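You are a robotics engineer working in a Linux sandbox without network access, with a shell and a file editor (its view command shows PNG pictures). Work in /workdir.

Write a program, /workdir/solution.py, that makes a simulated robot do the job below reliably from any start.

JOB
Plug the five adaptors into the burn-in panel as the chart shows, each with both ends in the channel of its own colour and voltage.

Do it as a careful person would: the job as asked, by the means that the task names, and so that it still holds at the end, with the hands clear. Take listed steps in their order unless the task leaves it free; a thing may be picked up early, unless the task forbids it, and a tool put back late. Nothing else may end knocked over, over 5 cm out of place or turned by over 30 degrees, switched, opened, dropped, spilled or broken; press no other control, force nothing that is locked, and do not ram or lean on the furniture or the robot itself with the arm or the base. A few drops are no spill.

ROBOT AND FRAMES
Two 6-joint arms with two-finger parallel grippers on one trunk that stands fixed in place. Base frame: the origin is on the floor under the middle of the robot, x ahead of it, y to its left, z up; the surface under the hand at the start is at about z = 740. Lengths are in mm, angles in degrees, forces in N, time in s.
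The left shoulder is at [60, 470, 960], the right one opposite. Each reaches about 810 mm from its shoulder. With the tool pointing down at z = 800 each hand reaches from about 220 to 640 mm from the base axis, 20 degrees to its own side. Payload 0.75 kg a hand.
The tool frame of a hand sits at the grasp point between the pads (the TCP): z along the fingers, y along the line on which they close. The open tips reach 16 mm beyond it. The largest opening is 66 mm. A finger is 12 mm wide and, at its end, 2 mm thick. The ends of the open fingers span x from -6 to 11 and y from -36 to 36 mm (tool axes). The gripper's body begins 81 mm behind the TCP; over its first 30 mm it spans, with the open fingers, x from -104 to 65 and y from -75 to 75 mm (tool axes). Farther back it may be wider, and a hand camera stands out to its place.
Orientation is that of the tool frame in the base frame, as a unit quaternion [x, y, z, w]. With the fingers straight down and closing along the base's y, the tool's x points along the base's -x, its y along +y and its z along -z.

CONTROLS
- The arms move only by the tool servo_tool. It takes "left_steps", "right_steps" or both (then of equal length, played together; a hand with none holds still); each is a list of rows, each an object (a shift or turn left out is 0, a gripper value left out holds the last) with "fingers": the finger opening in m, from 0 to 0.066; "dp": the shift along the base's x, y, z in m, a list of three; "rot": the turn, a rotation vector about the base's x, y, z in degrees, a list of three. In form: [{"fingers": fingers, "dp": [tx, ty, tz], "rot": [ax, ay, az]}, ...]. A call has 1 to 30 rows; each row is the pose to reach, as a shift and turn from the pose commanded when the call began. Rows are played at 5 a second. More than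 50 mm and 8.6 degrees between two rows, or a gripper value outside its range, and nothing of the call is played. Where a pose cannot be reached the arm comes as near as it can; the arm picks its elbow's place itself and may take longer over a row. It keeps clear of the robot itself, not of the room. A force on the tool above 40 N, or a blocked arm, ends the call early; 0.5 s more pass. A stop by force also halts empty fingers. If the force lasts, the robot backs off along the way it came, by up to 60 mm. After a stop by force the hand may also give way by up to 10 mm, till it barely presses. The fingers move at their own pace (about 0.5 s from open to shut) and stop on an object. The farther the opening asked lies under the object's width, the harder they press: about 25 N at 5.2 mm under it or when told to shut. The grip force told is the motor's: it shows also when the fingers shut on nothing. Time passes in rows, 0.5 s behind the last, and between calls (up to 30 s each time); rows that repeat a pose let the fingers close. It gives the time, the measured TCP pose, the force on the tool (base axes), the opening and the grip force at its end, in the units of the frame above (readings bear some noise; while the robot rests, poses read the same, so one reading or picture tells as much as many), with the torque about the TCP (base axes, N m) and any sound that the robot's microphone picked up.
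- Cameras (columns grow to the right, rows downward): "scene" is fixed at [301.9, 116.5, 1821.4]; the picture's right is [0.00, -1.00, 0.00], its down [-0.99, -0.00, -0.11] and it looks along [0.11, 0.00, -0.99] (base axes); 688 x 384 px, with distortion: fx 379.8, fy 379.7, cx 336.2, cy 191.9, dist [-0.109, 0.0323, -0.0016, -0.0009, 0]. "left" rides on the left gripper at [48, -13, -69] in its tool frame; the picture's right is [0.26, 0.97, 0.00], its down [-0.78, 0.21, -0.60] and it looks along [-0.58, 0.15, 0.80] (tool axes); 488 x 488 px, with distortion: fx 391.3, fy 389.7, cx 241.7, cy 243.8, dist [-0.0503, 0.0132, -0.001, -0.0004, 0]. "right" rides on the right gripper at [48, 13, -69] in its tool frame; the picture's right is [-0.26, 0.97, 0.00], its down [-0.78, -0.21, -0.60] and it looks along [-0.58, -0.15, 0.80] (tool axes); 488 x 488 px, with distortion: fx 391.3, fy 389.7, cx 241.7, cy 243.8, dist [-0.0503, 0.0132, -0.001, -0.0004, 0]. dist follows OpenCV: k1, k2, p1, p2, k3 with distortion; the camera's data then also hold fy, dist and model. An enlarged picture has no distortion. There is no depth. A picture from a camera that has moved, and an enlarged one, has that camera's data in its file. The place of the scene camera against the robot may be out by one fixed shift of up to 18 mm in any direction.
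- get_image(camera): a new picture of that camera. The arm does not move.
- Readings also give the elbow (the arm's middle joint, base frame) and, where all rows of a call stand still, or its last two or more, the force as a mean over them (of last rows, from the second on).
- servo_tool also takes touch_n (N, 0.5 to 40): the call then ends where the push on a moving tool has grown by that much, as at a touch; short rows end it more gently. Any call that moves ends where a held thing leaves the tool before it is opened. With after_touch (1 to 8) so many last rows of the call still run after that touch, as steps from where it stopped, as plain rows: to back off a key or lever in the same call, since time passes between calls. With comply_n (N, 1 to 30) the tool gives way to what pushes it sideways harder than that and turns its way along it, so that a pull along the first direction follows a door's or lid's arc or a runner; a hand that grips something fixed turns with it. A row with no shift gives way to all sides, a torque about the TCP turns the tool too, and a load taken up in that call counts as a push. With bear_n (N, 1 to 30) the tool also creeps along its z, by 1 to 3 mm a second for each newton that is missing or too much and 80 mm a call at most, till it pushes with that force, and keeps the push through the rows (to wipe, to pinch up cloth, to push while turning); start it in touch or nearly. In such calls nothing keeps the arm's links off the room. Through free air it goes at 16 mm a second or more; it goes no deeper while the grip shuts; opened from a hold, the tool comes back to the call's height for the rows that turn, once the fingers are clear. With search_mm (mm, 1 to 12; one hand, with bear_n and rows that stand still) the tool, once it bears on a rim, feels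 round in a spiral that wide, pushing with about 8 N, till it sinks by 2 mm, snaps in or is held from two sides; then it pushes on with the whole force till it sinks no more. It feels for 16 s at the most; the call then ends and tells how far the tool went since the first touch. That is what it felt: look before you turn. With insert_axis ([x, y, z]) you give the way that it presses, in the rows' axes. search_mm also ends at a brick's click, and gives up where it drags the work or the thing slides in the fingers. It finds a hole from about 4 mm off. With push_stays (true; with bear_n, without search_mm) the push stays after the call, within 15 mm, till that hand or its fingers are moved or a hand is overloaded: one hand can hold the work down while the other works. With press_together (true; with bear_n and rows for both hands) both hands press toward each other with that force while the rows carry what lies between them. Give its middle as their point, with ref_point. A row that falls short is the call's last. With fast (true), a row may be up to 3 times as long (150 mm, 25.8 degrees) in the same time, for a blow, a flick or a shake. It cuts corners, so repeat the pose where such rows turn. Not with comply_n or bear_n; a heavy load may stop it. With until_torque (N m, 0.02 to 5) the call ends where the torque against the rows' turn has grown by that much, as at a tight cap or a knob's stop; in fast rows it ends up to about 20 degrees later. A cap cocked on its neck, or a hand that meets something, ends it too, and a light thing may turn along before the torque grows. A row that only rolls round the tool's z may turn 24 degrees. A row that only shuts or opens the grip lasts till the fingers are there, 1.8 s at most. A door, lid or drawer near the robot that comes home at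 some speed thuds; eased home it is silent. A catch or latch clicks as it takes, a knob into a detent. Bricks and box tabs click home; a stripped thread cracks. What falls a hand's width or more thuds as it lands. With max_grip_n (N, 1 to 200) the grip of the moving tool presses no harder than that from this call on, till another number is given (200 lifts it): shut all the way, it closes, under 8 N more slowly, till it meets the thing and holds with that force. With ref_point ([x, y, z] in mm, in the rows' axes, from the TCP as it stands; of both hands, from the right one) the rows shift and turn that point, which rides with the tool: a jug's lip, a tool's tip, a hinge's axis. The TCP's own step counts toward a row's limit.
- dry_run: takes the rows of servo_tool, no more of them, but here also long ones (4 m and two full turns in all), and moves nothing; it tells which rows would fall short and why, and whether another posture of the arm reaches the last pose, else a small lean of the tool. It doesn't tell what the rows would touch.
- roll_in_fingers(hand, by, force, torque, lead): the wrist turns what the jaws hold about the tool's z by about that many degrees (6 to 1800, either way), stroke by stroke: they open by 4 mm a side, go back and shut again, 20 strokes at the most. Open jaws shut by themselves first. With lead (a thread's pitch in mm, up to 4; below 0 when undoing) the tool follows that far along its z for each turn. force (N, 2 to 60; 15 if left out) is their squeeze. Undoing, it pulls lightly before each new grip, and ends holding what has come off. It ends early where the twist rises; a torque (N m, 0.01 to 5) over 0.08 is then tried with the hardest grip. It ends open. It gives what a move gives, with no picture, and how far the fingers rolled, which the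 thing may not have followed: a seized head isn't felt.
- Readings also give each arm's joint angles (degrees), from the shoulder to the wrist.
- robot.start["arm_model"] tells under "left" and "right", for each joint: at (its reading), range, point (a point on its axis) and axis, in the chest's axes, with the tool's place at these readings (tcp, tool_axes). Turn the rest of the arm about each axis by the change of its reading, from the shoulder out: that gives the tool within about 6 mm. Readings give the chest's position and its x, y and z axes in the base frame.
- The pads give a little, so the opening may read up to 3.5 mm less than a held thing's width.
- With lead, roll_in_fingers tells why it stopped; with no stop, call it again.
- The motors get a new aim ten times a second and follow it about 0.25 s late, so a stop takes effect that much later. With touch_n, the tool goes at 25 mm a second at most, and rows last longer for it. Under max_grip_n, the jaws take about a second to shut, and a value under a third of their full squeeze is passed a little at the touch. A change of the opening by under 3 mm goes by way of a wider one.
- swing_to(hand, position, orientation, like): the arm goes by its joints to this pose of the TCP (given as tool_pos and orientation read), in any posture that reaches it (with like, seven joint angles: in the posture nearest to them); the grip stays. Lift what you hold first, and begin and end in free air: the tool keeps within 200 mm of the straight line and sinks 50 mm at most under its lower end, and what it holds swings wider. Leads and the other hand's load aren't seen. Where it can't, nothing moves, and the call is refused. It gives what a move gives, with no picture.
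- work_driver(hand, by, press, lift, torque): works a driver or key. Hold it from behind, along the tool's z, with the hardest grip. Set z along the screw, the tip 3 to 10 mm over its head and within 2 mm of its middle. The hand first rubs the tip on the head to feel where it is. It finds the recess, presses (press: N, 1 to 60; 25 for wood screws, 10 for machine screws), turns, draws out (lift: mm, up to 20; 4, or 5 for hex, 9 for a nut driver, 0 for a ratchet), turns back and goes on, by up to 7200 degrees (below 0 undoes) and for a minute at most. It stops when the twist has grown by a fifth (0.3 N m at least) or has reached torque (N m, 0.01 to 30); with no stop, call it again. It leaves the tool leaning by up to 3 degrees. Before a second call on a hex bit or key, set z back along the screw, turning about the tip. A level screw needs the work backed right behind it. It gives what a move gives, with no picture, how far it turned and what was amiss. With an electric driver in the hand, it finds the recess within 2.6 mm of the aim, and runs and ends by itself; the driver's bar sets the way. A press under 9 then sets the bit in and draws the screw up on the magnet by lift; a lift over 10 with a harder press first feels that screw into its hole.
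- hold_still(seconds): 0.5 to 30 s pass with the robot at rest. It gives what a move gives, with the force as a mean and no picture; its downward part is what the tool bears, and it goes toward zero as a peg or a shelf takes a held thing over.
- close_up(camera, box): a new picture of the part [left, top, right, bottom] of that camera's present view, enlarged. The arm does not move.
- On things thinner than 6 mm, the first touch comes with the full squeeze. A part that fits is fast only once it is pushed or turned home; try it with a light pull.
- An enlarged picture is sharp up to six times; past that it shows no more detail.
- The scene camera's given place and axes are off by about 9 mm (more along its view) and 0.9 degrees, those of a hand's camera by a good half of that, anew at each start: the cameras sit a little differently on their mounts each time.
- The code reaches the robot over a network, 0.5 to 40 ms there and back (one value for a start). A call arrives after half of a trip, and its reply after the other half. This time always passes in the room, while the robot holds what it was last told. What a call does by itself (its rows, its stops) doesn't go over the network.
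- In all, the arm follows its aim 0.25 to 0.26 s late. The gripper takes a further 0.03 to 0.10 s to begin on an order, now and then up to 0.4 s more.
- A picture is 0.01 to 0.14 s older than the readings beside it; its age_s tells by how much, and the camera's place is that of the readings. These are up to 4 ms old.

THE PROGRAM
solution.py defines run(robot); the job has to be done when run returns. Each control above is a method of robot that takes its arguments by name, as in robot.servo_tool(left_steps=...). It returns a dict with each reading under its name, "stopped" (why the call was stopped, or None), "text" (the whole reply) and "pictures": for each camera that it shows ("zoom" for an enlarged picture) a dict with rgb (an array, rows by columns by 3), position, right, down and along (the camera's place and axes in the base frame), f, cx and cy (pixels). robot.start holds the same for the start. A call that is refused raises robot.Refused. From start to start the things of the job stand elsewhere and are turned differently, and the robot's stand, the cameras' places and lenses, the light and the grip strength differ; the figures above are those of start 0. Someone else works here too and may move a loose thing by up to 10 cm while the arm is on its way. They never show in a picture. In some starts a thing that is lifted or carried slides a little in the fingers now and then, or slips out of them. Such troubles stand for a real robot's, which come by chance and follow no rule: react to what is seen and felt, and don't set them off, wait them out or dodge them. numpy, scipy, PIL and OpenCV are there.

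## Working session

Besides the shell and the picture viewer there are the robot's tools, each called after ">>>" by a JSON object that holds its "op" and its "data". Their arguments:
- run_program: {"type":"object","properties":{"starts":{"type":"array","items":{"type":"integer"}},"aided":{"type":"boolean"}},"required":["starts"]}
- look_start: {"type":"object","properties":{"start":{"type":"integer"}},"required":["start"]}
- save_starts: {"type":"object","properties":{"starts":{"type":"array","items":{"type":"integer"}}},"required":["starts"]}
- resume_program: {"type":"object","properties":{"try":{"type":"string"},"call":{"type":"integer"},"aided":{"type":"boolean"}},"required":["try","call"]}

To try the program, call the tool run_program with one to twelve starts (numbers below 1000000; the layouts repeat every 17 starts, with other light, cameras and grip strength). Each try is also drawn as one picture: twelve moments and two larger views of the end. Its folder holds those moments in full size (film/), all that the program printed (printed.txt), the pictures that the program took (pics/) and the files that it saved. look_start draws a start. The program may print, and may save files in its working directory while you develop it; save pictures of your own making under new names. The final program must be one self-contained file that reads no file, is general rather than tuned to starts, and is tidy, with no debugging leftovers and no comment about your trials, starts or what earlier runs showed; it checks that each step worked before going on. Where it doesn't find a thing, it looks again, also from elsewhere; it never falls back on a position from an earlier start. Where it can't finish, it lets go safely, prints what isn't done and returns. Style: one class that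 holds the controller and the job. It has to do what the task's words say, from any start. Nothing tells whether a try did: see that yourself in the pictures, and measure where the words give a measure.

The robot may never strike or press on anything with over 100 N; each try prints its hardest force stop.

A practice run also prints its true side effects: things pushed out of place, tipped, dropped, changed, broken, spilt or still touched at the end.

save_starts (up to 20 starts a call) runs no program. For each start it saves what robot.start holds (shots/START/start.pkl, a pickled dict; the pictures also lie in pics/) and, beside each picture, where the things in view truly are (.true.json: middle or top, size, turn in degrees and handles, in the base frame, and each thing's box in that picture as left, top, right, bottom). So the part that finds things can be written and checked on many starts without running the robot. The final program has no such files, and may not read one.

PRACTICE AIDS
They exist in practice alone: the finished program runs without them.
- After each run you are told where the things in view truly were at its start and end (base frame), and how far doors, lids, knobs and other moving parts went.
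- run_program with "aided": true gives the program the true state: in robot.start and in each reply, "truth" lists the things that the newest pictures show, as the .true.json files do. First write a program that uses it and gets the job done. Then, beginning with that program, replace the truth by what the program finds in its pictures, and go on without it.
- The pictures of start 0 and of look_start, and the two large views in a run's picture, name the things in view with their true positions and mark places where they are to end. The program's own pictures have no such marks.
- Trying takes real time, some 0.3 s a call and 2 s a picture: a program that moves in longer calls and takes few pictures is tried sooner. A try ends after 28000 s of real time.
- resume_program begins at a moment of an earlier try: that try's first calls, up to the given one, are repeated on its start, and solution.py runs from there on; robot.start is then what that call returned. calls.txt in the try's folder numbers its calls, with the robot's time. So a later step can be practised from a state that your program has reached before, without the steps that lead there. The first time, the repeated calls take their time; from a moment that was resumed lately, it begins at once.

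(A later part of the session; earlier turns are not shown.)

```bash
cd /workdir/dev; sed -n 1,420p job.py
```

```text
# ---------------------------------------------------------------- the robot and the job

class Job:
    """A plug is named by (colour, kind).  A step that goes wrong raises RuntimeError, and is tried anew."""

    def __init__(self, robot):
        self.robot, self.reading = robot, dict(robot.start)
        self.arms = {hand: self.arm_model(hand) for hand in HANDS}
        self.places = {}                    # where the loose plugs lie
        self.hints = {}                     # the y near which a plug went missing
        self.plugged = set()
        self.tries = dict.fromkeys(self.loose(), 0)
        self.failures = dict.fromkeys(self.loose(), 0)
        self.setbacks = 0                   # in the work now in hand
        self.snapped = False                # whether the plug in hand was heard to snap home
        self.cleared = set()                # channels whose lane has been made free
        self.table = np.full((*MAP.shape, 3), -1, np.float32)      # its tints, as last seen

    # ------------------------------------------------------------ where the hands are

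    def arm_model(self, hand):
        told, chest = self.reading["arm_model"][hand], np.array(self.reading["chest position"], float)
        axes = np.array(told["axis"], float)[JOINTS]
        tool = frame(told["tcp"] + chest, Rotation.from_matrix(np.array(told["tool_axes"]).T).as_matrix())
        return SimpleNamespace(
            at=np.radians(told["at"])[JOINTS], limits=np.array(told["range"], float)[JOINTS], tool=tool,
            points=np.array(told["point"])[JOINTS] + chest, axes=axes / norm(axes, axis=1)[:, None],
            side=1 if hand == "left" else -1, slack=np.zeros(6), offset=np.zeros(3), skew=np.eye(3),
            anchored_at=None, mount=None, grey=None, plug=None, held=None)

    def forward(self, hand, joints):
        """The tool's pose in the base frame at these joint angles, and its Jacobian."""
        arm, pose, axes, points = self.arms[hand], np.eye(4), [], []
        for axis, point, angle in zip(arm.axes, arm.points, joints - arm.at):
            axes.append(pose[:3, :3] @ axis)
            points.append(carry(pose, point))
            rotation = turn(np.degrees(angle) * axis)
            pose = pose @ frame(point - rotation @ point, rotation)
        pose = pose @ arm.tool
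        return pose, np.vstack([np.cross(axes, pose[:3, 3] - points).T, np.transpose(axes)])

    def inverse(self, hand, tool, joints):
        """The joint angles near the given ones that reach the tool's pose, and how far they miss it."""
        for _ in range(30):
            pose, jacobian = self.forward(hand, joints)
            change, miss = joint_step(jacobian, pose, tool)
            if miss < 0.02:
                break
            joints = joints + change * min(1, 0.4 / abs(change).max())
        return joints, miss

    def tool(self, hand):
        return frame(self.reading[hand + "_tool_pos"], Rotation.from_quat(self.reading[hand + "_orientation"]).as_matrix())

    def joints(self, hand):
        return self.inverse(hand, self.tool(hand), np.radians(self.reading[hand + "_joint angles"])[JOINTS])[0]

    def opening(self, hand):
        return self.reading[hand + "_gripper_width"]

    def pose(self, hand):
        """The hand's frame: what the motors read, put right by what the camera last saw."""
        arm = self.arms[hand]
        return frame(arm.offset) @ self.tool(hand) @ frame(TIPS, arm.skew)

    def tool_for(self, hand, pose):
        arm = self.arms[hand]
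        return frame(-arm.offset) @ pose @ inv(frame(TIPS, arm.skew))

    def anchor(self, hand, camera):
        arm = self.arms[hand]
        true, read = camera @ inv(arm.mount), self.tool(hand) @ frame(TIPS)
        arm.offset, arm.skew = true[:3, 3] - read[:3, 3], read[:3, :3].T @ true[:3, :3]
        arm.anchored_at = self.tool(hand)

    # ------------------------------------------------------------ moving

    def servo(self, hand, rows):
        reply = self.robot.servo_tool(**{hand + "_steps": rows})
        self.reading.update(reply)
        self.snapped |= "snap" in str(reply.get("heard"))
        arm = self.arms[hand]
        if arm.plug and self.opening(hand) < SHAPES[arm.plug[1]].half_width:
            if self.depth(hand)[0] > 3 and norm(self.depth(hand)[1:]) < 8:
                self.plugged.add(arm.plug)                                  # it may hang there; it is checked later
            self.hints[arm.plug], arm.plug = self.pose(hand)[1, 3], None
            arm.slack = 0 * arm.slack
            raise RuntimeError("the plug slipped out of the fingers")
        if self.reading["stopped"]:
            arm.slack = 0 * arm.slack
            raise RuntimeError(self.reading["stopped"])

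    def grip(self, hand, opening):
        self.servo(hand, [{"fingers": opening / 1000}] * 2)

    def move(self, hand, *poses, fingers=None, push=None):
        """Moves through the poses.  Each joint is aimed past the last by its friction, and by what it
        yields under a push (N) toward the panel; slack is how far its aim lies from where it is."""
        arm, joints = self.arms[hand], self.joints(hand)
        path = [self.tool(hand), *(self.tool_for(hand, pose) for pose in poses)]
        goal = self.inverse(hand, path[-1], joints)[0]
        jacobian = self.forward(hand, goal)[1]
        last_leg, band = joint_step(jacobian, *path[-2:])[0], STICK_BAND + LOAD_BAND * abs(jacobian[2])
        aim = goal + np.where(abs(last_leg) > band / 15, np.sign(last_leg) * band, np.clip(arm.slack, -band, band) / 2)
        aim += jacobian[0] * (push or 0) / STIFFNESS
        path[0], path[-1] = self.forward(hand, joints + arm.slack)[0], self.forward(hand, aim)[0]
        rows = rows_along(path, 8 if push is not None else 14 if poses[-1][2, 3] < 15 else 22 if arm.plug else 36)
        if fingers is not None:
            rows[len(rows) // 2]["fingers"] = fingers / 1000
        self.servo(hand, rows)
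        arrived = self.joints(hand)
        arm.slack = aim - arrived
        if push is None:
            moved, play = last_leg + arrived - goal, band + np.radians(0.2)
            slid = ramp(np.degrees(abs(moved)), 0.05, 0.25) * (0.3 + 0.4 * ramp(np.degrees(abs(arrived - joints).max()), 2, 10))
            arm.slack = np.clip(arm.slack + slid * (np.sign(moved) * band - arm.slack), -play, play)
            if norm((self.pose(hand) - poses[-1])[:3, 3]) > 45:
                raise RuntimeError("the hand did not get there")

    def settle(self, hand, pose, tolerance, tries=4):
        for _ in range(tries):
            if (abs(self.pose(hand)[:3, 3] - pose[:3, 3]) < tolerance).all():
                break
            self.move(hand, pose)

    def come_down(self, hand, pose, tolerance):
        """Lowers the fingers to the table, but does not press on what they may land on."""
        for most in (15, 9, 9, 9):
            self.settle(hand, pose, tolerance, 1)
            if self.pose(hand)[2, 3] > pose[2, 3] + most:
                raise RuntimeError("something is in the way of the fingers")

    def travel(self, hand, pose, fingers=None):
        """Goes to the pose over the top of all plugs and leads.  Wide turns are made away from the panel."""
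        def above(pose):
            x, y, z = pose[:3, 3]
            return frame((min(x, -60), y, max(z, CRUISE)), pose[:3, :3])

        here = self.pose(hand)
        wide = norm(turn_of(pose @ inv(here))) > 30 and max(abs(heading(here)), abs(heading(pose))) > 70
        if wide:
            self.move(hand, above(here), frame((-160, (here + pose)[1, 3] / 2, CRUISE + 20), attitude(0, 10)))
            here = self.pose(hand)
        far = wide or norm((here - pose)[:2, 3]) > 30
        self.move(hand, *(above(end) for end in (here, pose) if far and end[2, 3] < CRUISE), pose, fingers=fingers)

    def rest(self, hand):
        pose = frame((-200, 270 if hand == "left" else -420, 190), attitude(0, 0))
        if norm((self.pose(hand) - pose)[:3, 3]) > 40:
            self.travel(hand, pose, OPEN)

    def swing(self, hand, tool, joints):
        """Goes by the joints to a pose of the tool, in the posture nearest to these angles (degrees)."""
        self.reading.update(self.robot.swing_to(hand=hand, position=tool[:3, 3].tolist(), like=np.insert(joints, 2, 0).tolist(),
                                                orientation=Rotation.from_matrix(tool[:3, :3]).as_quat().tolist()))
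        self.arms[hand].slack = np.zeros(6)

    def bend_elbow(self, hand):
        """Bends an elbow that is nearly straight.  If it folds the wrong way, a nod of the tool at full stretch takes it across."""
        for elbow, nod in 3 * ((2 * LEAST_ELBOW, 0), (STRAIGHT_ELBOW, -14), (STRAIGHT_ELBOW, 14)) + ((2 * LEAST_ELBOW, 0),):
            joints = np.array(self.reading[hand + "_joint angles"])[JOINTS]
            if joints[2] > LEAST_ELBOW:
                break
            joints += (elbow - joints[2]) * np.array([0, -0.56, 1, 0, -0.44, 0]) + [0, 0, 0, 0, nod, 0]
            self.swing(hand, self.forward(hand, np.radians(joints))[0], joints)

    def bend_wrist(self, hand):
        """Bends a wrist down again that has locked or turned over."""
        joints = self.joints(hand)
        if wrist_bend(joints) < 5 or abs(joints[3]) > np.pi / 2:
            self.servo(hand, [{"dp": [0, 0, lift]} for lift in (0.02, 0.04, 0.06)])
            bearing = np.degrees(joints[0])
            self.swing(hand, self.tool_for(hand, frame((-170, self.pose(hand)[1, 3], 150), attitude(0, 0))),
                       [bearing, 20, 100, 0, 60, bearing])

    def give_way_to(self, hand):
        self.rest(HANDS[hand == "left"])

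    # ------------------------------------------------------------ what the arms can reach

    def strain(self, hand, pose):
        """How awkward the pose is; infinite where it is out of reach or the gripper would meet the bench."""
        arm = self.arms[hand]
        x, y, z = carry(pose, GRIPPER_BODY).T
        if abs(heading(pose)) > 115 or z.min() < 10 or np.max([-x, z - PANEL_HEIGHT, abs(y) - PANEL_HALF_WIDTH - 6], 0).min() < 3:
            return np.inf
        tool = self.tool_for(hand, pose)
        ahead, aside = (tool[:3, 3] - arm.points[0])[:2]
        bearing = -arm.side * np.degrees(np.arctan2(aside, ahead))
        joints, miss = self.inverse(hand, tool, np.radians([bearing, 35, 85, 0, 45, bearing]))
        bend, joints = wrist_bend(joints), np.degrees(joints)
        spare = np.minimum(joints - arm.limits[:, 0], arm.limits[:, 1] - joints)
        if miss > 1 or bend < 6 or joints[4] < 10 or (spare < [3, 3, LEAST_ELBOW, 90, 5, 10]).any():
            return np.inf
        return (3 * ramp(spare[1], 12, 3) + 2.5 * ramp(joints[2], 52, LEAST_ELBOW) + 3 * ramp(bend, 25, 5)
                + ramp(abs(joints[3]), 45, 85) + ramp(z.min(), 30, 10))

    def rate_holds(self, hand, plug, *places):
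        """The cost of the easiest way to hold the plug in all these places, and that hold.  It changes after setbacks."""
        best = (np.inf, None)
        for cost, hold in holds_on(plug[1], places[0], (25, 25, 15, 34)[self.setbacks % 4]):
            for place in places:
                if cost < best[0]:
                    cost += self.strain(hand, place @ hold)
            best = (cost, hold) if cost < best[0] else best
        return best

    def best_hold(self, hand, plug, *places):
        return self.rate_holds(hand, plug, *places)[1]

    def hands_for(self, y):
        """Both hands, the nearer to this y first."""
        return sorted(HANDS, key=lambda hand: abs(self.arms[hand].points[0, 1] + self.arms[hand].offset[1] - y))

    def middle(self):
        """The y that lies straight ahead of the robot, where both hands reach."""
        return np.mean([self.arms[hand].offset[1] for hand in HANDS])

    # ------------------------------------------------------------ looking

    def picture(self, hand):
        return make_view(self.robot.get_image(camera=hand)["pictures"][hand])

    def calibrate(self, hand):
        """Finds the panel, and how the camera sits on the hand."""
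        arm, view = self.arms[hand], make_view(self.robot.start["pictures"][hand])
        between = np.mean([self.robot.start[each + "_tool_pos"][1] for each in HANDS])
        for place in ((330, 130, 1020), (290, 190, 1050), (370, 120, 980), (320, 240, 1000), (270, 140, 950), None):
            rated = inv(self.tool(hand) @ frame(TIPS)) @ view.read
            view.hidden = cover(view, [(inv(rated), solid) for solid in finger_solids(OPEN, 70)], 20)
            if self.opening(hand) > OPEN - 2 and (panel := find_panel(view)):
                arm.grey = panel_grey(view, panel.camera)
                balance(view, arm.grey)
                arm.mount = find_mount(view, rated)
                if arm.mount is not None:
                    return self.anchor(hand, panel.camera)
            if place is None:
                raise RuntimeError(f"the {hand} camera does not make out the panel and its own fingers")
            self.bend_elbow(hand)
            self.move(hand, frame((place[0], between + arm.side * place[1], place[2]), attitude(0, 0)), fingers=OPEN)
            view = self.picture(hand)

    def look(self, hand):
        """Takes a picture, and puts the hand's pose right by the panel's print where enough of it shows.
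        The farther the hand has gone since, the more its readings may be out."""
        arm, view = self.arms[hand], self.picture(hand)
        view.fingers = cover(view, [(inv(arm.mount), solid) for solid in finger_solids(self.opening(hand), 70)], 4)
        view.camera = self.pose(hand) @ arm.mount
        plugs = [(socket_pose(*plug), plug[1]) for plug in self.plugged]
        plugs += [(self.pose(hand) @ arm.held, arm.plug[1])] if arm.plug else []
        view.hidden = view.fingers | cover(view, [(inv(view.camera) @ pose, SOLIDS[kind]) for pose, kind in plugs], 5)
        gone = inv(arm.anchored_at) @ self.tool(hand)
        doubt = min(6, 1 + norm(gone[:3, 3]) / 45 + norm(turn_of(gone)) / 7)
        view.panel = match_panel(view, view.camera, doubt, 0.38 * doubt)
        if view.panel.share < 0.9 and doubt < 5:
            view.panel = max(view.panel, match_panel(view, view.camera, 6, 2.5), key=lambda fit: fit.score)
        view.anchored = view.panel.count >= min(25, 8 * doubt) and view.panel.share > 0.68
        if view.anchored:
            view.camera = view.panel.camera
            self.anchor(hand, view.camera)
        if view.anchored and (grey := panel_grey(view, view.camera)) is not None:
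            arm.grey = grey
            balance(view, grey)
        else:
            balance_by_table(view, arm.grey)
        view.off_table = view.hidden | cover(view, [(inv(view.camera), PANEL_SOLID)], 1)
        uv, shown = table_pixels(view, MAP_X, MAP_Y, 2)
        shown &= sample(view.off_table, uv) == 0
        self.table[shown] = sample(view.tints, uv)[shown]
        return view

    def loose(self):
        return [(colour, kind) for colour in COLOURS for kind in SHAPES if (colour, kind) not in self.plugged]

    def survey(self, y, x=-195, z=170, tilt=5):
        """Looks down on the table from over this place, and notes where the loose plugs lie."""
        hand = self.hands_for(y)[0]
        self.give_way_to(hand)
        self.travel(hand, frame((x, y, z), attitude(0, tilt)), OPEN)
        view = self.look(hand)
        for plug in self.loose():
            found = find_lying(view, plug, self.places.get(plug))
            if found:
                self.places[plug] = found.pose

    def search(self, plug):
        """Makes sure that the plug's place is known, looking from ever more sides."""
        for ys, view in ((SURVEY, ()), ((320, 160, 10, -110, -240, -380), (-140,)), ((290, 130, -30, -180, -330), BACK_VIEW),
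                         ((270, 110, -50, -190, -340), (-265,))):
            for y in sorted(ys, key=lambda y: abs(y - self.hints.get(plug, 0))):
                if plug in self.places:
                    return
                self.survey(y, *view)
        if plug not in self.places:
            raise RuntimeError("the plug was not found")

    def fit_at_socket(self, view, plug, poses, sigma, reaches):
        """A black plug cannot be told from the dark ring of its socket, so that ring is left out."""
        ring = [(inv(view.camera) @ socket_pose(*plug), box([0], (-9, 9), (-9, 9)))] * (plug == ("black", "load"))
        return fit_near(view, plug, poses, sigma, reaches, view.fingers | cover(view, ring, 2))

    def measure_hold(self, hand):
        """Sees how the plug sits between the fingers, where it may have slid; tells whether it could."""
        arm, view = self.arms[hand], self.look(hand)
        colour, kind = arm.plug
        askew = kind == "mains" and self.opening(hand) > width_in(kind, arm.held) - 0.4
        sigma = [3, 2, 3, 6, 4, 4] if askew else [3, 0.4, 3, 0.5, 4, 0.5]
        fits = [self.fit_at_socket(view, arm.plug, [self.pose(hand) @ arm.held], sigma, reaches)
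                for reaches in ((1.5, 1, 0.5, 0), (7, 5, 3, 2, 1, 0.5, 0))]
        fit = fits[fits[1].count > fits[0].count + 2]
        if seen := fit.share > (0.35 if colour == "white" else 0.55):
            arm.held = inv(self.pose(hand)) @ fit.pose
        return seen

    def measure_gap(self, hand, plug):
        """How far the plug stands out from home, or None where it does not show in its socket."""
        view = self.look(hand)
        home, out = (self.fit_at_socket(view, plug, [frame((-gap, 0, 0)) @ socket_pose(*plug) for gap in gaps],
                                        [3, 0.4, 0.4, 1, 1.5, 1], (2, 1, 0.5, 0))
                     for gaps in ([0], np.arange(3, SHAPES[plug[1]].pins, 3)))
        fit = out if out.count > home.count + 2 else home
        return -fit.pose[0, 3] if view.anchored and fit.share > 0.4 else None

    # ------------------------------------------------------------ handling a plug

    def close_on(self, hand, plug, place, hold):
        """Shuts the fingers, and takes the plug to lie square between them."""
        arm, width = self.arms[hand], width_in(plug[1], hold)
        self.grip(hand, 0)
        if not width - 3.6 < self.opening(hand) < width + 5:
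            shut_to = self.opening(hand)
            self.grip(hand, min(OPEN, max(width, shut_to) + 2 * FINGER_PLAY))
            raise RuntimeError(f"the fingers shut to {shut_to} mm, not on the plug")
        miss = inv(place @ hold) @ self.pose(hand)
        arm.plug, arm.held = plug, inv(hold @ twist(np.r_[miss[:3, 3], turn_of(miss)] * [1, 0, 1, 0, 1, 0]))
        self.hints[plug], self.snapped = place[1, 3], False

    def pick_up(self, hand, plug, hold):
        kind, width = plug[1], width_in(plug[1], hold)
        self.give_way_to(hand)
        expected = self.places.pop(plug)
        self.hints[plug] = expected[1, 3]
        for aside in (0, 20, -20):
            self.travel(hand, expected @ hold @ frame((12, aside, -68)), OPEN)
            if found := find_lying(self.look(hand), plug, expected):
                break
        else:
            raise RuntimeError("the plug is not where it was")
        place = self.places[plug] = found.pose
        if norm((place - expected)[:2, 3]) > 25 or on_its_side(place) != on_its_side(expected) or self.strain(hand, place @ hold) == np.inf:
            raise RuntimeError("the plug has moved")
        self.move(hand, place @ hold @ frame((0, 0, -26)), fingers=width + 2 * FINGER_PLAY)
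        view = self.look(hand)
        found = fit_lying(view, plug, self.places.pop(plug))
        if found.share < 0.4 and filled(view, plug, found.pose) < 0.7 or norm(turn_of(inv(place) @ found.pose)) > 40:
            raise RuntimeError("the plug has moved")
        self.come_down(hand, off_the_table(found.pose @ hold, width + 2 * FINGER_PLAY), (2, 2, 1.3))
        self.close_on(hand, plug, found.pose, hold)
        if self.opening(hand) > width + (1.5 if kind == "load" else -0.15) and self.setbacks % 3 < 2:
            raise RuntimeError("the plug does not lie square between the fingers")

    def let_go(self, hand):
        """Opens the fingers, and draws back to where the camera sees the plug."""
        arm = self.arms[hand]
        width, arm.plug = width_in(arm.plug[1], arm.held), None
        self.grip(hand, width + 2 * FINGER_PLAY)
        self.move(hand, self.pose(hand) @ frame((0, 0, -30)), self.pose(hand) @ frame((12, 0, -68)), fingers=OPEN)

    def lay_down(self, hand, place):
        arm = self.arms[hand]
        plug = arm.plug
        self.travel(hand, frame((0, 0, 22)) @ place @ inv(arm.held))
        if abs(arm.held[1, 1]) > 0.7:
            self.measure_hold(hand)
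        goal = off_the_table(place @ inv(arm.held), width_in(plug[1], arm.held) + 2 * FINGER_PLAY)
        self.move(hand, frame((0, 0, 6)) @ goal)
        self.settle(hand, goal, (5, 5, 1.5), 2)
        if self.pose(hand)[2, 3] > goal[2, 3] + 12:
            raise RuntimeError("the plug does not come down on the table")
        self.hints[plug] = place[1, 3]
        self.let_go(hand)
        if found := find_lying(self.look(hand), plug, place):
            self.places[plug] = found.pose

    def depth(self, hand):
        """How deep the held plug's pins are in its socket, and how far to the left and above it."""
        arm = self.arms[hand]
        return (self.pose(hand) @ arm.held - socket_pose(*arm.plug))[:3, 3] + [SHAPES[arm.plug[1]].pins, 0, 0]

    def at_depth(self, hand, depth, aside=(0, 0)):
        """The hand's pose that gives the held plug this depth."""
        arm = self.arms[hand]
        return socket_pose(*arm.plug) @ frame((depth - SHAPES[arm.plug[1]].pins, *aside)) @ inv(arm.held)

    def find_way_in(self, hand, aside):
        """Sets the pins on the socket and presses lightly; tells whether they went in."""
        self.settle(hand, self.at_depth(hand, -5, aside), (2, 1.2, 1.2))
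        self.move(hand, self.at_depth(hand, -2, aside))
        aim = np.array(aside, float)
        for force in (0, 1.5, 3, 5, 8):
            self.move(hand, self.at_depth(hand, max(self.depth(hand)[0], -2) + 2.5, aim), push=force)
            if self.depth(hand)[0] > 4.5:
                return True
            aim += 0.6 * (aside - self.depth(hand)[1:])
        return False

    def press(self, hand, forces, limit, till_snap):
        """Pushes ever harder, till the force read reaches the limit or the plug goes no deeper."""
        pins, entry = SHAPES[self.arms[hand].plug[1]].pins, self.depth(hand)
        for force in forces:
            before = self.depth(hand)[0]
            self.move(hand, self.at_depth(hand, before + (np.clip(pins + 1 - before, 1, 4) if till_snap else 1), entry[1:]), push=force)
            depth = self.depth(hand)
            skated, stalled = norm((depth - entry)[1:]) > 3.5, force > 20 and depth[0] < before + 0.4
            if till_snap and self.snapped or skated or stalled or norm(self.reading[hand + "_contact_force"]) > limit:
                break
        self.move(hand, self.pose(hand), push=1)
```

```bash
cd /workdir/dev; sed -n 420,830p job.py
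```

```text
    def press_home(self, hand):
        self.press(hand, (10, 13, 16, 19, 21, 23, 25), 31, True)

    def seat(self, hand):
        """Takes a new grip, which frees the plug of any twist from the fingers, and pushes it to its stop."""
        self.grip(hand, self.opening(hand) + 6)
        too_high = self.pose(hand)[2, 3] - SOCKET_HEIGHT + SHAPES[self.arms[hand].plug[1]].grip_down
        if too_high > 2:
            self.move(hand, frame((0, 0, -too_high)) @ self.pose(hand))
        self.grip(hand, 0)
        self.press(hand, (8, 11, 14), 26, False)

    def draw_out(self, hand):
        """Takes the held plug straight back from the panel."""
        for _ in range(3):
            depth = self.depth(hand)
            if depth[0] > -3:
                self.move(hand, self.at_depth(hand, -6, depth[1:]), push=-8 * (depth[0] > 4))

    def insert(self, hand):
        arm = self.arms[hand]
        for asides in (((0, 0), (0, 0), (0, 1.8), (0, -1.8)),
                       ((0, 0), (1.6, 0), (-1.6, 0), (0, 3.4), (0, -3.4)),
                       ((0, 0), (1.5, 2), (-1.5, -2), (-1.5, 2), (1.5, -2))):
            self.travel(hand, self.at_depth(hand, -22, (0, 28)))
            if not self.measure_hold(hand) and self.setbacks % 3 < 2:
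                raise RuntimeError("the plug has turned in the fingers")
            self.move(hand, self.at_depth(hand, -12), self.at_depth(hand, -7))
            self.measure_hold(hand)
            for aside in asides:
                self.snapped = False
                if self.find_way_in(hand, aside) and not self.snapped:
                    self.press_home(hand)
                if self.snapped:
                    self.plugged.add(arm.plug)
                    return self.seat(hand)
                if abs(self.depth(hand)[0]) < 6:
                    arm.offset[0] += 0.7 * (0.6 - self.depth(hand)[0])      # the pins stand on the panel's face
                self.draw_out(hand)
        raise RuntimeError("the plug did not go in")

    def least_gap(self, hand, plug, hold):
        """The gap at a plug's socket, seen from up to three sides."""
        gaps = []
        for aside in (0, 15, -15):
            self.settle(hand, socket_pose(*plug) @ hold @ frame((12, aside, -68)), 10, 1)
            if (gap := self.measure_gap(hand, plug)) is not None:
                gaps.append(gap)
                if gap < 0:
                    break
        return min(gaps, default=None)

    def confirm(self, hand, plug):
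        """Sees that the plug is fully home.  Where the pictures leave a doubt, it is gripped and pushed again."""
        socket = socket_pose(*plug)
        hold = self.best_hold(hand, plug, socket)
        gap = self.least_gap(hand, plug, hold)
        if gap is not None and gap < 0:
            return
        self.plugged.discard(plug)
        self.hints[plug] = socket[1, 3]
        place = frame((-(gap or 0), 0, 0)) @ socket
        self.move(hand, place @ hold @ frame((0, 0, -26)), fingers=width_in(plug[1], hold) + 2 * FINGER_PLAY)
        self.look(hand)
        self.settle(hand, place @ hold, 1.2)
        self.close_on(hand, plug, place, hold)
        if gap is None or gap > 2:
            self.press_home(hand)
        self.plugged.add(plug)
        self.seat(hand)
        self.let_go(hand)
        if (self.least_gap(hand, plug, hold) or 0) > 2:
            raise RuntimeError("the plug does not go home")

    # ------------------------------------------------------------ making room

    def free_spot(self, plug, area, usable, lanes=(), yaws=(0, -15, 15, -30, 30), roll=0):
        """A bare place in the area for which usable(place) holds, away from other plugs and hanging leads; or None."""
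        colour, kind = plug
        shape = SHAPES[kind]
        across = np.linspace(-1, 1, 17)
        body = box(np.linspace(-shape.length - 8, shape.pins + 4, 16), across * (shape.half_width + 4), [0])
        fingers = box(np.linspace(-10, 10, 6) - shape.grip_back, across * (shape.half_width + FINGER_PLAY + 8), [0])
        footprint = np.vstack([body, fingers]) + [shape.length / 2, 0, 0]
        steps = box(np.arange(*area.ahead, 6), np.arange(*area.left, 4), yaws)
        spots = carry(frame((area.x, area.y, area.yaw), turn((0, 0, area.yaw))), steps)
        middles, ways = spots[:, 0] + 1j * spots[:, 1], np.exp(1j * np.radians(spots[:, 2]))
        points = middles[:, None] + ways[:, None] * (footprint[:, 0] + 1j * footprint[:, 1])
        marking = likeness(self.table, "white") * (abs(MAP_Y) > PANEL_HALF_WIDTH + 30)
        cost = 600 * (1 - on_map(np.maximum(likeness(self.table, "table"), marking), points).mean(1))
        cost += abs(steps) @ [0.25, 1, 0.8] + 10 * np.maximum(spots[:, 0] + 72, 0)
        for other, place in self.places.items():
            if other != plug:
                size = SHAPES[other[1]]
                seen = (complex(*middle_of(other[1], place)[:2]) - middles) / ways
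                behind, beside = -seen.real, abs(seen.imag) - size.half_width
                cost += 200 * ramp(beside, shape.half_width + 28, shape.half_width + 12) * ramp(abs(behind), 80, 60)
                cost += 60 * ramp(beside, 20, 5) * (behind > -200)
        for hanging in {colour for colour, _ in self.plugged} - {colour} | set(lanes):
            cost += 150 * ramp(abs(spots[:, 1] - lane(hanging)) - 30 - shape.half_width, 26, 8)
        refused = []
        for x, y, yaw in spots[np.argsort(cost)]:
            if len(refused) > 60:
                break
            if not any(abs(x - a) + abs(y - b) + abs(yaw - c) / 2 < 14 for a, b, c in refused):
                if usable(spot := lying(kind, x, y, yaw, 0, roll)):
                    return spot
                refused.append((x, y, yaw))
        return None

    def lead_behind(self, plug):
        """The course of the lead for a hand's width from this plug."""
        tail = tail_of(plug[1], self.places[plug])
        return trace_lead(self.table, plug[0], tail, abs(MAP - tail) > 100)

    def best_pinch(self, plug):
        """The hand and its pose for taking hold of the lead near this plug, and the pose to which it is to draw it."""
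        lead, bare, ways = self.lead_behind(plug), likeness(self.table, "table"), []
        fingers = box(np.linspace(-12, 12, 13), np.linspace(-1, 1, 23) * (PINCH / 2 + 12), [0]) @ [1, 1j, 0]
        for at, askew, tilt in product(range(16, len(lead) - 5, 6), (0, -25, 25), (4, 14, 24, 34)):
            course = np.angle(lead[at - 5] - lead[at + 5], deg=True)
            yaw = course + askew - 180 * np.sign(course) * (abs(course) > 120)
            clutter = 1 - on_map(bare, lead[at] + fingers * np.exp(1j * np.radians(yaw))).mean()
            cost = abs(at - 30 - 16 * (self.setbacks % 3)) / 25 + abs(askew) / 15 + abs(yaw) / 60 + tilt / 20 + 20 * clutter
            x = max(np.clip(lead[0].real - 50, -190, -140) - abs(lead[at] - lead[0]), -260)
            goal = frame((x, np.clip(lead[0].imag, -370, 330), 8), attitude(np.clip(yaw - course, -90, 90), 4))
            ways.append((cost, frame((lead[at].real, lead[at].imag, 0), attitude(yaw, tilt)), goal))
        best = (np.inf,)
        for (cost, pose, goal), hand in product(sorted(ways, key=lambda way: way[0]), self.hands_for(lead[0].imag)):
            if cost < best[0] and (cost := cost + self.strain(hand, pose) + min(self.strain(hand, goal), 10)) < best[0]:
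                best = (cost, hand, pose, goal)
        if best[0] == np.inf:
            raise RuntimeError("neither the plug nor its lead can be reached")
        return best[1:]

    def tug(self, plug):
        """Draws a plug by its lead to where it lies in the open and points at the panel."""
        x, y, _ = self.places[plug][:3, 3]
        self.hints[plug] = y
        self.survey(y, *(BACK_VIEW if x < -170 else ()))
        hand, pose, goal = self.best_pinch(plug)
        self.give_way_to(hand)
        self.travel(hand, pose @ frame((12, 0, -68)), OPEN)
        self.look(hand)
        point = min(self.lead_behind(plug), key=lambda point: abs(point - complex(*pose[:2, 3])))
        self.places.pop(plug)
        if abs(point - complex(*pose[:2, 3])) > 14:
            raise RuntimeError("the lead is not where it was")
        pose = frame((point.real, point.imag, 0), pose[:3, :3])
        self.move(hand, pose @ frame((0, 0, -26)), fingers=PINCH)
        self.look(hand)
        self.come_down(hand, off_the_table(pose, PINCH), (4, 3, 1.5))
        self.move(hand, frame((0, 0, -2.5)) @ self.pose(hand))
        self.grip(hand, 0)
        if self.opening(hand) < 0.6:
            raise RuntimeError("the fingers missed the lead")
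        self.move(hand, frame((0, 0, 28)) @ pose, frame((15, 0, 22)) @ goal, goal)
        self.grip(hand, PINCH)
        self.survey(y)

    def fetch(self, plug):
        """Makes sure that the plug's place is known, and that a hand can take it there."""
        for _ in range(3):
            self.search(plug)
            if any(self.best_hold(hand, plug, self.places[plug]) is not None for hand in HANDS):
                return
            self.tug(plug)
        raise RuntimeError("no hand can take the plug where it lies")

    def shift(self, plug, area, taker=None, lanes=()):
        """Lays a plug down in the area; with a taker, where that hand can take it on to its socket.
        An adaptor on its side is laid down rolled so far that it tips flat."""
        self.fetch(plug)
        place = self.places[plug]
        rolls = sorted((42, 138), reverse=self.tries[plug] % 2 == 0) if on_its_side(place) else [0]
        costs = {hand: self.rate_holds(hand, plug, place)[0] for hand in self.hands_for(place[1, 3])}
        hands = sorted((hand for hand in costs if costs[hand] < np.inf), key=lambda hand: costs[hand] > 4)
        for yaws, wanted_by in (((0, -15, 15, -30, 30), taker), ((0, -30, 30, -60, 60), None), ((-85, 85), None)):
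            for hand, roll in product(hands, rolls):
                def usable(spot):
                    return (not wanted_by or self.best_hold(wanted_by, plug, rolled(spot, -roll), socket_pose(*plug)) is not None) \
                        and self.best_hold(hand, plug, place, spot) is not None

                if (spot := self.free_spot(plug, area, usable, lanes, yaws, roll)) is not None:
                    self.pick_up(hand, plug, self.best_hold(hand, plug, place, spot))
                    return self.lay_down(hand, spot)
        self.places.pop(plug)
        raise RuntimeError("no hand can move the plug from where it lies")

    def in_lane(self, y, margin=14):
        """The colours of the loose plugs that lie in a lane along this y."""
        return {colour for (colour, kind), place in self.places.items()
                if abs(middle_of(kind, place)[1] - y) < 30 + SHAPES[kind].half_width + margin}

    def free_side(self, colour):
        """To which side (1 left, -1 right, 0 neither) what lies in the channel's lane can be moved."""
        in_the_way = self.in_lane(lane(colour)) - {colour}
        for side in (-1, 1):
            y = lane(colour) + side * CHANNEL_PITCH
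            if len(in_the_way) == 1 and not self.in_lane(y, 0) - in_the_way and all(lane(done) != y for done, _ in self.plugged):
                return side
        return 0

    def clear_lane(self, colour):
        """Moves another adaptor from under the place where this one's lead will hang."""
        side = self.free_side(colour)
        for other in self.in_lane(lane(colour)) - {colour} if side else ():
            self.survey(lane(colour) + side * 60)
            for kind in sorted(SHAPES, key=lambda kind: -side * SHAPES[kind].socket):
                y = lane(colour) + side * 100 + SHAPES[kind].socket
                if (other, kind) in self.places and side * (y - self.places[other, kind][1, 3]) > 10:
                    self.shift((other, kind), Area(y), lanes=[colour])

    # ------------------------------------------------------------ parting leads that are linked like a chain

    def lead(self, colour):
        """The lead's course on the table, or None where it has not been seen from end to end."""
        for kind in SHAPES:
            self.search((colour, kind))
        start, end = (tail_of(kind, self.places[colour, kind]) for kind in SHAPES)
        lead = trace_lead(self.table, colour, start, abs(MAP - end) < 1)
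        return lead if abs(abs(np.diff(lead)).sum() - LEAD_LENGTH) < 35 else None

    def view_lead(self, colour):
        for kind in SHAPES:
            self.search((colour, kind))
        y = np.mean([carry(self.places[colour, kind], (-170, 0, 0))[1] for kind in SHAPES])
        for aside, view in ((0, BACK_VIEW), (0, (-280, 205, -28)), (70, BACK_VIEW), (-70, BACK_VIEW)):
            self.survey(y + aside, *view)
            if self.lead(colour) is not None:
                break

    def ends_to_swap(self, pair):
        """The two plugs which part the leads when they are carried round each other; None for leads that are not linked."""
        leads = [self.lead(colour) for colour in pair]
        if any(lead is None for lead in leads):
            return None
        labels = dict(zip(product(pair, SHAPES), end_labels(*crossings_of(self.table, pair, leads))))
        ends = sorted(labels, key=lambda plug: middle_of(plug[1], self.places[plug])[1])
        row = [labels[plug] for plug in ends]
        link, _, first, second = min((round(link_after(row, i, j), 3), abs(i - j), i, j) for i, j in permutations(range(4), 2))
        return (ends[first], ends[second]) if ends[0][0] == ends[1][0] and link < abs(row[0] - row[1]) - 0.01 else None

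    def carry_round(self, first, second):
        """Lays the first plug beyond the second and the second beyond the first, then puts both back."""
        def area(plug, yaw, ahead, left):
            x, y, _ = middle_of(plug[1], self.places[plug])
            return Area(y, x, yaw, ahead, sorted(left))

        def beyond(plug, other):
            self.search(other)
            self.shift(plug, area(other, homes[second].yaw, (-72, 30), (30 * side, 160 * side)))

        homes = {plug: area(plug, angles_of(self.places[plug])[0], (-66, 13), (-12, 13)) for plug in (first, second)}
        side = np.sign(homes[second].y - homes[first].y)
        for step, plug, where in ((beyond, first, second), (beyond, second, first), *((self.shift, *home) for home in homes.items())):
            if not any(self.attempt(" ".join(plug), step, plug, where) for _ in range(3)):
                raise RuntimeError("the plug cannot be carried round the other")

    def part_leads(self, pair):
        for _ in range(2):
            if ends := self.ends_to_swap(pair):
                self.carry_round(*ends)
                for colour in pair:
                    self.view_lead(colour)
            else:
                break

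    # ------------------------------------------------------------ the job

    def plug_in(self, plug):
        socket = socket_pose(*plug)
        hand = self.hands_for(socket[1, 3])[0]
        self.fetch(plug)
        hold = self.best_hold(hand, plug, self.places[plug], socket)
        if hold is None:
            near = self.hands_for(self.places[plug][1, 3])[0] == hand and abs(self.places[plug][1, 3] - self.middle()) > 80
            y = self.places[plug][1, 3] if near else self.middle()
            if self.setbacks % 2 == 0:          # after a setback, the last view from close by counts for more
                self.survey(y)
            return self.shift(plug, Area(y), hand)
        self.pick_up(hand, plug, hold)
        self.insert(hand)
        self.let_go(hand)
        self.confirm(hand, plug)
        self.setbacks = 0

    def next_plug(self, plugs):
        """An adaptor that is begun is finished first.  Lanes that have to be cleared go while there is room;
        the lane in which the hands pass plugs to each other goes last.  The leading end goes first."""
        def rank(plug):
            colour, kind = plug
            begun = colour in self.cleared
            blocked = bool(self.in_lane(lane(colour)) - {colour})
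            passing = abs(lane(colour) - self.middle()) < CHANNEL_PITCH / 2
            ys = [place[1, 3] for (other, _), place in self.places.items() if other == colour]
            way = np.sign(lane(colour) - np.mean(ys)) if ys else 1
            return not begun, passing, 1 - blocked if self.free_side(colour) or not blocked else 2, lane(colour), -way * SHAPES[kind].socket

        return min(plugs, key=rank)

    def put_away(self, hand, on_the_spot):
        """Frees the hand of its plug: where that is home it stays, else it is laid on the table."""
        arm = self.arms[hand]
        if self.snapped or arm.plug in self.plugged:
            self.plugged.add(arm.plug)
            return self.let_go(hand)
        if self.pose(hand)[0, 3] > -50 and self.pose(hand)[2, 3] > 35:
            self.draw_out(hand)
        kind, held, roll = arm.plug[1], self.pose(hand) @ arm.held, 0 if abs(arm.held[1, 1]) > 0.7 else 90
        x, y, _ = middle_of(kind, held)
        spot = None if on_the_spot else self.free_spot(arm.plug, Area(y), lambda spot: self.strain(hand, spot @ inv(arm.held)) < np.inf,
                                                       yaws=(0, -30, 30, -85, 85), roll=roll)
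        self.lay_down(hand, lying(kind, min(x, -60), y, angles_of(held)[0], 0, roll) if spot is None else spot)

    def recover(self):
        """Frees the hands and lifts them clear."""
        for hand, arm in self.arms.items():
            for on_the_spot in (False, True, False, True):
                try:
                    self.bend_elbow(hand)
                    self.bend_wrist(hand)
                    if arm.plug:
                        self.put_away(hand, on_the_spot)
                    elif self.opening(hand) < PINCH / 2:
                        self.grip(hand, PINCH)
                    if self.pose(hand)[2, 3] < 60:
                        self.move(hand, self.pose(hand) @ frame((0, 0, -68)))
                    break
                except (RuntimeError, self.robot.Refused) as trouble:
                    print(f"{hand} hand: {trouble}")

    def attempt(self, what, step, *arguments):
        try:
            step(*arguments)
            return True
        except (RuntimeError, self.robot.Refused) as trouble:
            print(f"{what}: {trouble}")
            self.setbacks += 1
            self.recover()
            return False

    def advance(self, plug):
        if self.setbacks % 4 == 3:
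            self.tug(plug)
        if plug[0] not in self.cleared and self.setbacks < 5:
            self.clear_lane(plug[0])
        self.cleared.add(plug[0])
        self.plug_in(plug)

    def check(self, plug):
        hand = self.hands_for(socket_pose(*plug)[1, 3])[0]
        self.plugged.add(plug)
        self.give_way_to(hand)
        self.travel(hand, socket_pose(*plug) @ self.best_hold(hand, plug, socket_pose(*plug)) @ frame((12, 0, -68)), OPEN)
        self.confirm(hand, plug)

    def take_stock(self):
        """Finds the plugs, and parts any leads that are linked."""
        for y in SURVEY:
            self.attempt("survey", self.survey, y)
        colours = sorted(COLOURS, key=lambda colour: self.places.get((colour, "mains"), np.eye(4))[1, 3])
        for count, colour in enumerate(colours):
            self.attempt(colour + " lead", self.view_lead, colour)
            for other in colours[max(count - 2, 0):count]:
                self.attempt(f"{colour} and {other} leads", self.part_leads, (colour, other))

    def plug_in_all(self, tries):
        """Works on each loose plug till it has had so many tries.  One that is not on the table is sought in its socket."""
        while plugs := [plug for plug in self.loose() if self.tries[plug] < tries]:
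            plug = next((plug for plug in plugs if plug not in self.places), None)
            if plug is None:
                plug = self.next_plug(plugs)
                self.tries[plug] += 1
                self.setbacks = self.failures[plug]
                self.attempt(" ".join(plug), self.advance, plug)
                self.failures[plug] = self.setbacks
            elif not self.attempt(" ".join(plug), self.search, plug):
                self.tries[plug] += TRIES
                self.attempt(" ".join(plug), self.check, plug)

    def run(self):
        try:
            for hand in HANDS:
                self.calibrate(hand)
        except (RuntimeError, self.robot.Refused) as trouble:
            return print(f"Nothing is done: {trouble}")
        self.recover()
        self.take_stock()
        for rounds in range(1, ROUNDS + 1):
            self.plug_in_all(rounds * TRIES)
            doubtful = {plug for plug in sorted(self.plugged, key=lambda plug: socket_pose(*plug)[1, 3])
                        if not self.attempt(" ".join(plug), self.check, plug)}
            if not doubtful and not self.loose():
                break
        for hand in HANDS:
            self.attempt(hand + " hand", self.rest, hand)
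        undone = sorted(doubtful.union(self.loose()))
        print("Not plugged in: " + ", ".join(map(" ".join, undone)) if undone else "All five adaptors are plugged in.")


def run(robot):
    Job(robot).run()
```

```bash
cd /workdir/dev; cat tr.sh; ls ../runs/039_start2030; cat ../runs/039_start2030/printed.txt | head -60; cat debug.py
```

```text
#!/bin/bash
# tr.sh RUN t0 t1
awk -v a=$2 -v b=$3 '$1>=a && $1<=b' /workdir/runs/$1/trace.txt | grep -v 'places' | sed 's/fit x \[[^]]*\]//; s/; the commanded pose.*//; s/(the readings are from after the stop)//' | cut -c1-${4:-150}
calls.txt
film
film.png
log.pkl
pics
printed.txt
rec.pkl
solution.py
trace.txt
black mains: the plug is not where it was
black mains: the plug is not where it was
black mains: the plug is not where it was
black load: the plug has moved
black load: stopped in row 2 (left hand): the arm was blocked; the commanded pose is now the measured one
black load: the plug did not go in
All five adaptors are plugged in.


import pickle, time, os, traceback
np.set_printoptions(suppress=True, precision=1, linewidth=200)
class Debug(Job):
    def __init__(s, robot):
        super().__init__(robot); s.log=[]; s.rec=[]; s.stack=[]; s.out=open('trace.txt','w',buffering=1); s.npic=0
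    def say(s,*a): print('%5.0f'%s.reading['time'],' '*len(s.stack),*a,file=s.out)
    def servo(s,hand,rows):
        try: super().servo(hand,rows)
        finally:
            if s.reading.get('heard'): s.say('HEARD',s.reading.pop('heard'))
            s.rec.append((hand,rows,{},{k:v for k,v in s.reading.items() if k not in('pictures','arm_model','truth')},s.stack[-1] if s.stack else ''))
    def picture(s,hand):
        s.pic=s.robot.get_image(camera=hand)['pictures'][hand]; return make_view(s.pic)
    def look(s,hand,*a):
        before=s.pose(hand); arm=s.arms[hand]; guess=before@arm.mount; v=super().look(hand,*a); p=s.pose(hand)
        s.say('look',len(s.log),hand[0],v.panel.count,round(v.panel.share,2),'' if v.anchored else 'UNANCHORED',p[:3,3],'d',p[:3,3]-before[:3,3],turn_of(p@inv(before)))
        s.log.append(dict(tag=s.stack[-1] if s.stack else '',hand=hand,pic=dict(s.pic,rgb=cv2.imencode('.png',s.pic['rgb'])[1]),camera=v.camera,guess=guess,mount=arm.mount,opening=s.opening(hand),grey=arm.grey,plug=arm.plug,held=arm.held,plugged=set(s.plugged),anchored=v.anchored,places=dict(s.places),args=s.args,time=s.reading['time']))
        return v
    def move(s,hand,*poses,**k):
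        super().move(hand,*poses,**k); p=s.pose(hand); e=p[:3,3]-poses[-1][:3,3]; r=turn_of(p@inv(poses[-1]))
        if s.stack and s.stack[-1] in('find_way_in','press_home','draw_out','seat'): s.say('.',k.get('push'),s.depth(hand),s.reading[hand+'_contact_force'])
        elif norm(e)>6 or norm(r)>2.5: s.say('MISS',hand,poses[-1][:3,3],e,r,s.reading[hand+'_joint angles'])
def short(a):
    if isinstance(a,np.ndarray) and a.shape==(4,4): return '(%.0f %.0f %.0f y%.0f'%(*a[:3,3],angles_of(a)[0])+(' p%.0f r%.0f)'%tuple(angles_of(a)[1:]) if norm(angles_of(a)[1:])>3 else ')')
    if isinstance(a,SimpleNamespace): return 'fit x %s n %d share %.2f shown %.2f'%(a.x,a.count,a.share,a.shown)+(' '+short(a.pose) if hasattr(a,'pose') else '')+(' score %.2f'%a.score if hasattr(a,'score') else '')
    if isinstance(a,tuple): return ' '.join(map(short,a))
    if isinstance(a,float): return '%.1f'%a
    return '' if callable(a) else str(a)
def wrap(name,enter):
    def f(s,*a,**k):
        if enter: s.say(name,short(a) if name!='pick_up' else short(a[:2])+' %.0f'%np.degrees(np.arctan2(a[2][0,2],norm(a[2][1:3,2]))))
        s.stack.append(name); s.args=[x for x in a if not callable(x)]
        try: r=getattr(Job,name)(s,*a,**k)
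        except RuntimeError as e:
            if not hasattr(e,'told'): e.told=1; s.say('TROUBLE',e)
            raise
        finally: s.stack.pop()
        if r is not None and not (name=='measure_hold' and r): s.say(name,'->',short(r))
        if name=='measure_hold': s.say('held',inv(s.arms[a[0]].held)[:3,3],short(s.pose(a[0])@s.arms[a[0]].held))
        if name=='close_on': s.say('grip',s.opening(a[0]),inv(s.arms[a[0]].held)[:3,3])
        if name=='survey' and len(s.stack)<1: s.say('places',*[c[:3]+k[0]+short(p) for (c,k),p in s.places.items()])
        return r
    setattr(Debug,name,f)
for n in 'tug carry_round view_lead survey pick_up lay_down insert confirm clear_lane plug_in recover check calibrate'.split(): wrap(n,True)
for n in 'best_pinch ends_to_swap measure_hold measure_gap find_way_in press_home seat draw_out free_spot close_on'.split(): wrap(n,False)
def run(robot):
    global find_lying
    j=Debug(robot); inner=find_lying
    def find_lying(v,plug,*a):
        r=inner(v,plug,*a)
        if j.stack and j.stack[-1]!='survey': j.say('found',short(r))
        return r
    try: (EXPERIMENT if 'EXPERIMENT' in globals() else Debug.run)(j)
    finally:
        pickle.dump(j.log,open('log.pkl','wb'))
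        pickle.dump((dict((k,v) for k,v in robot.start.items() if k!='pictures'),j.rec),open('rec.pkl','wb'))
```

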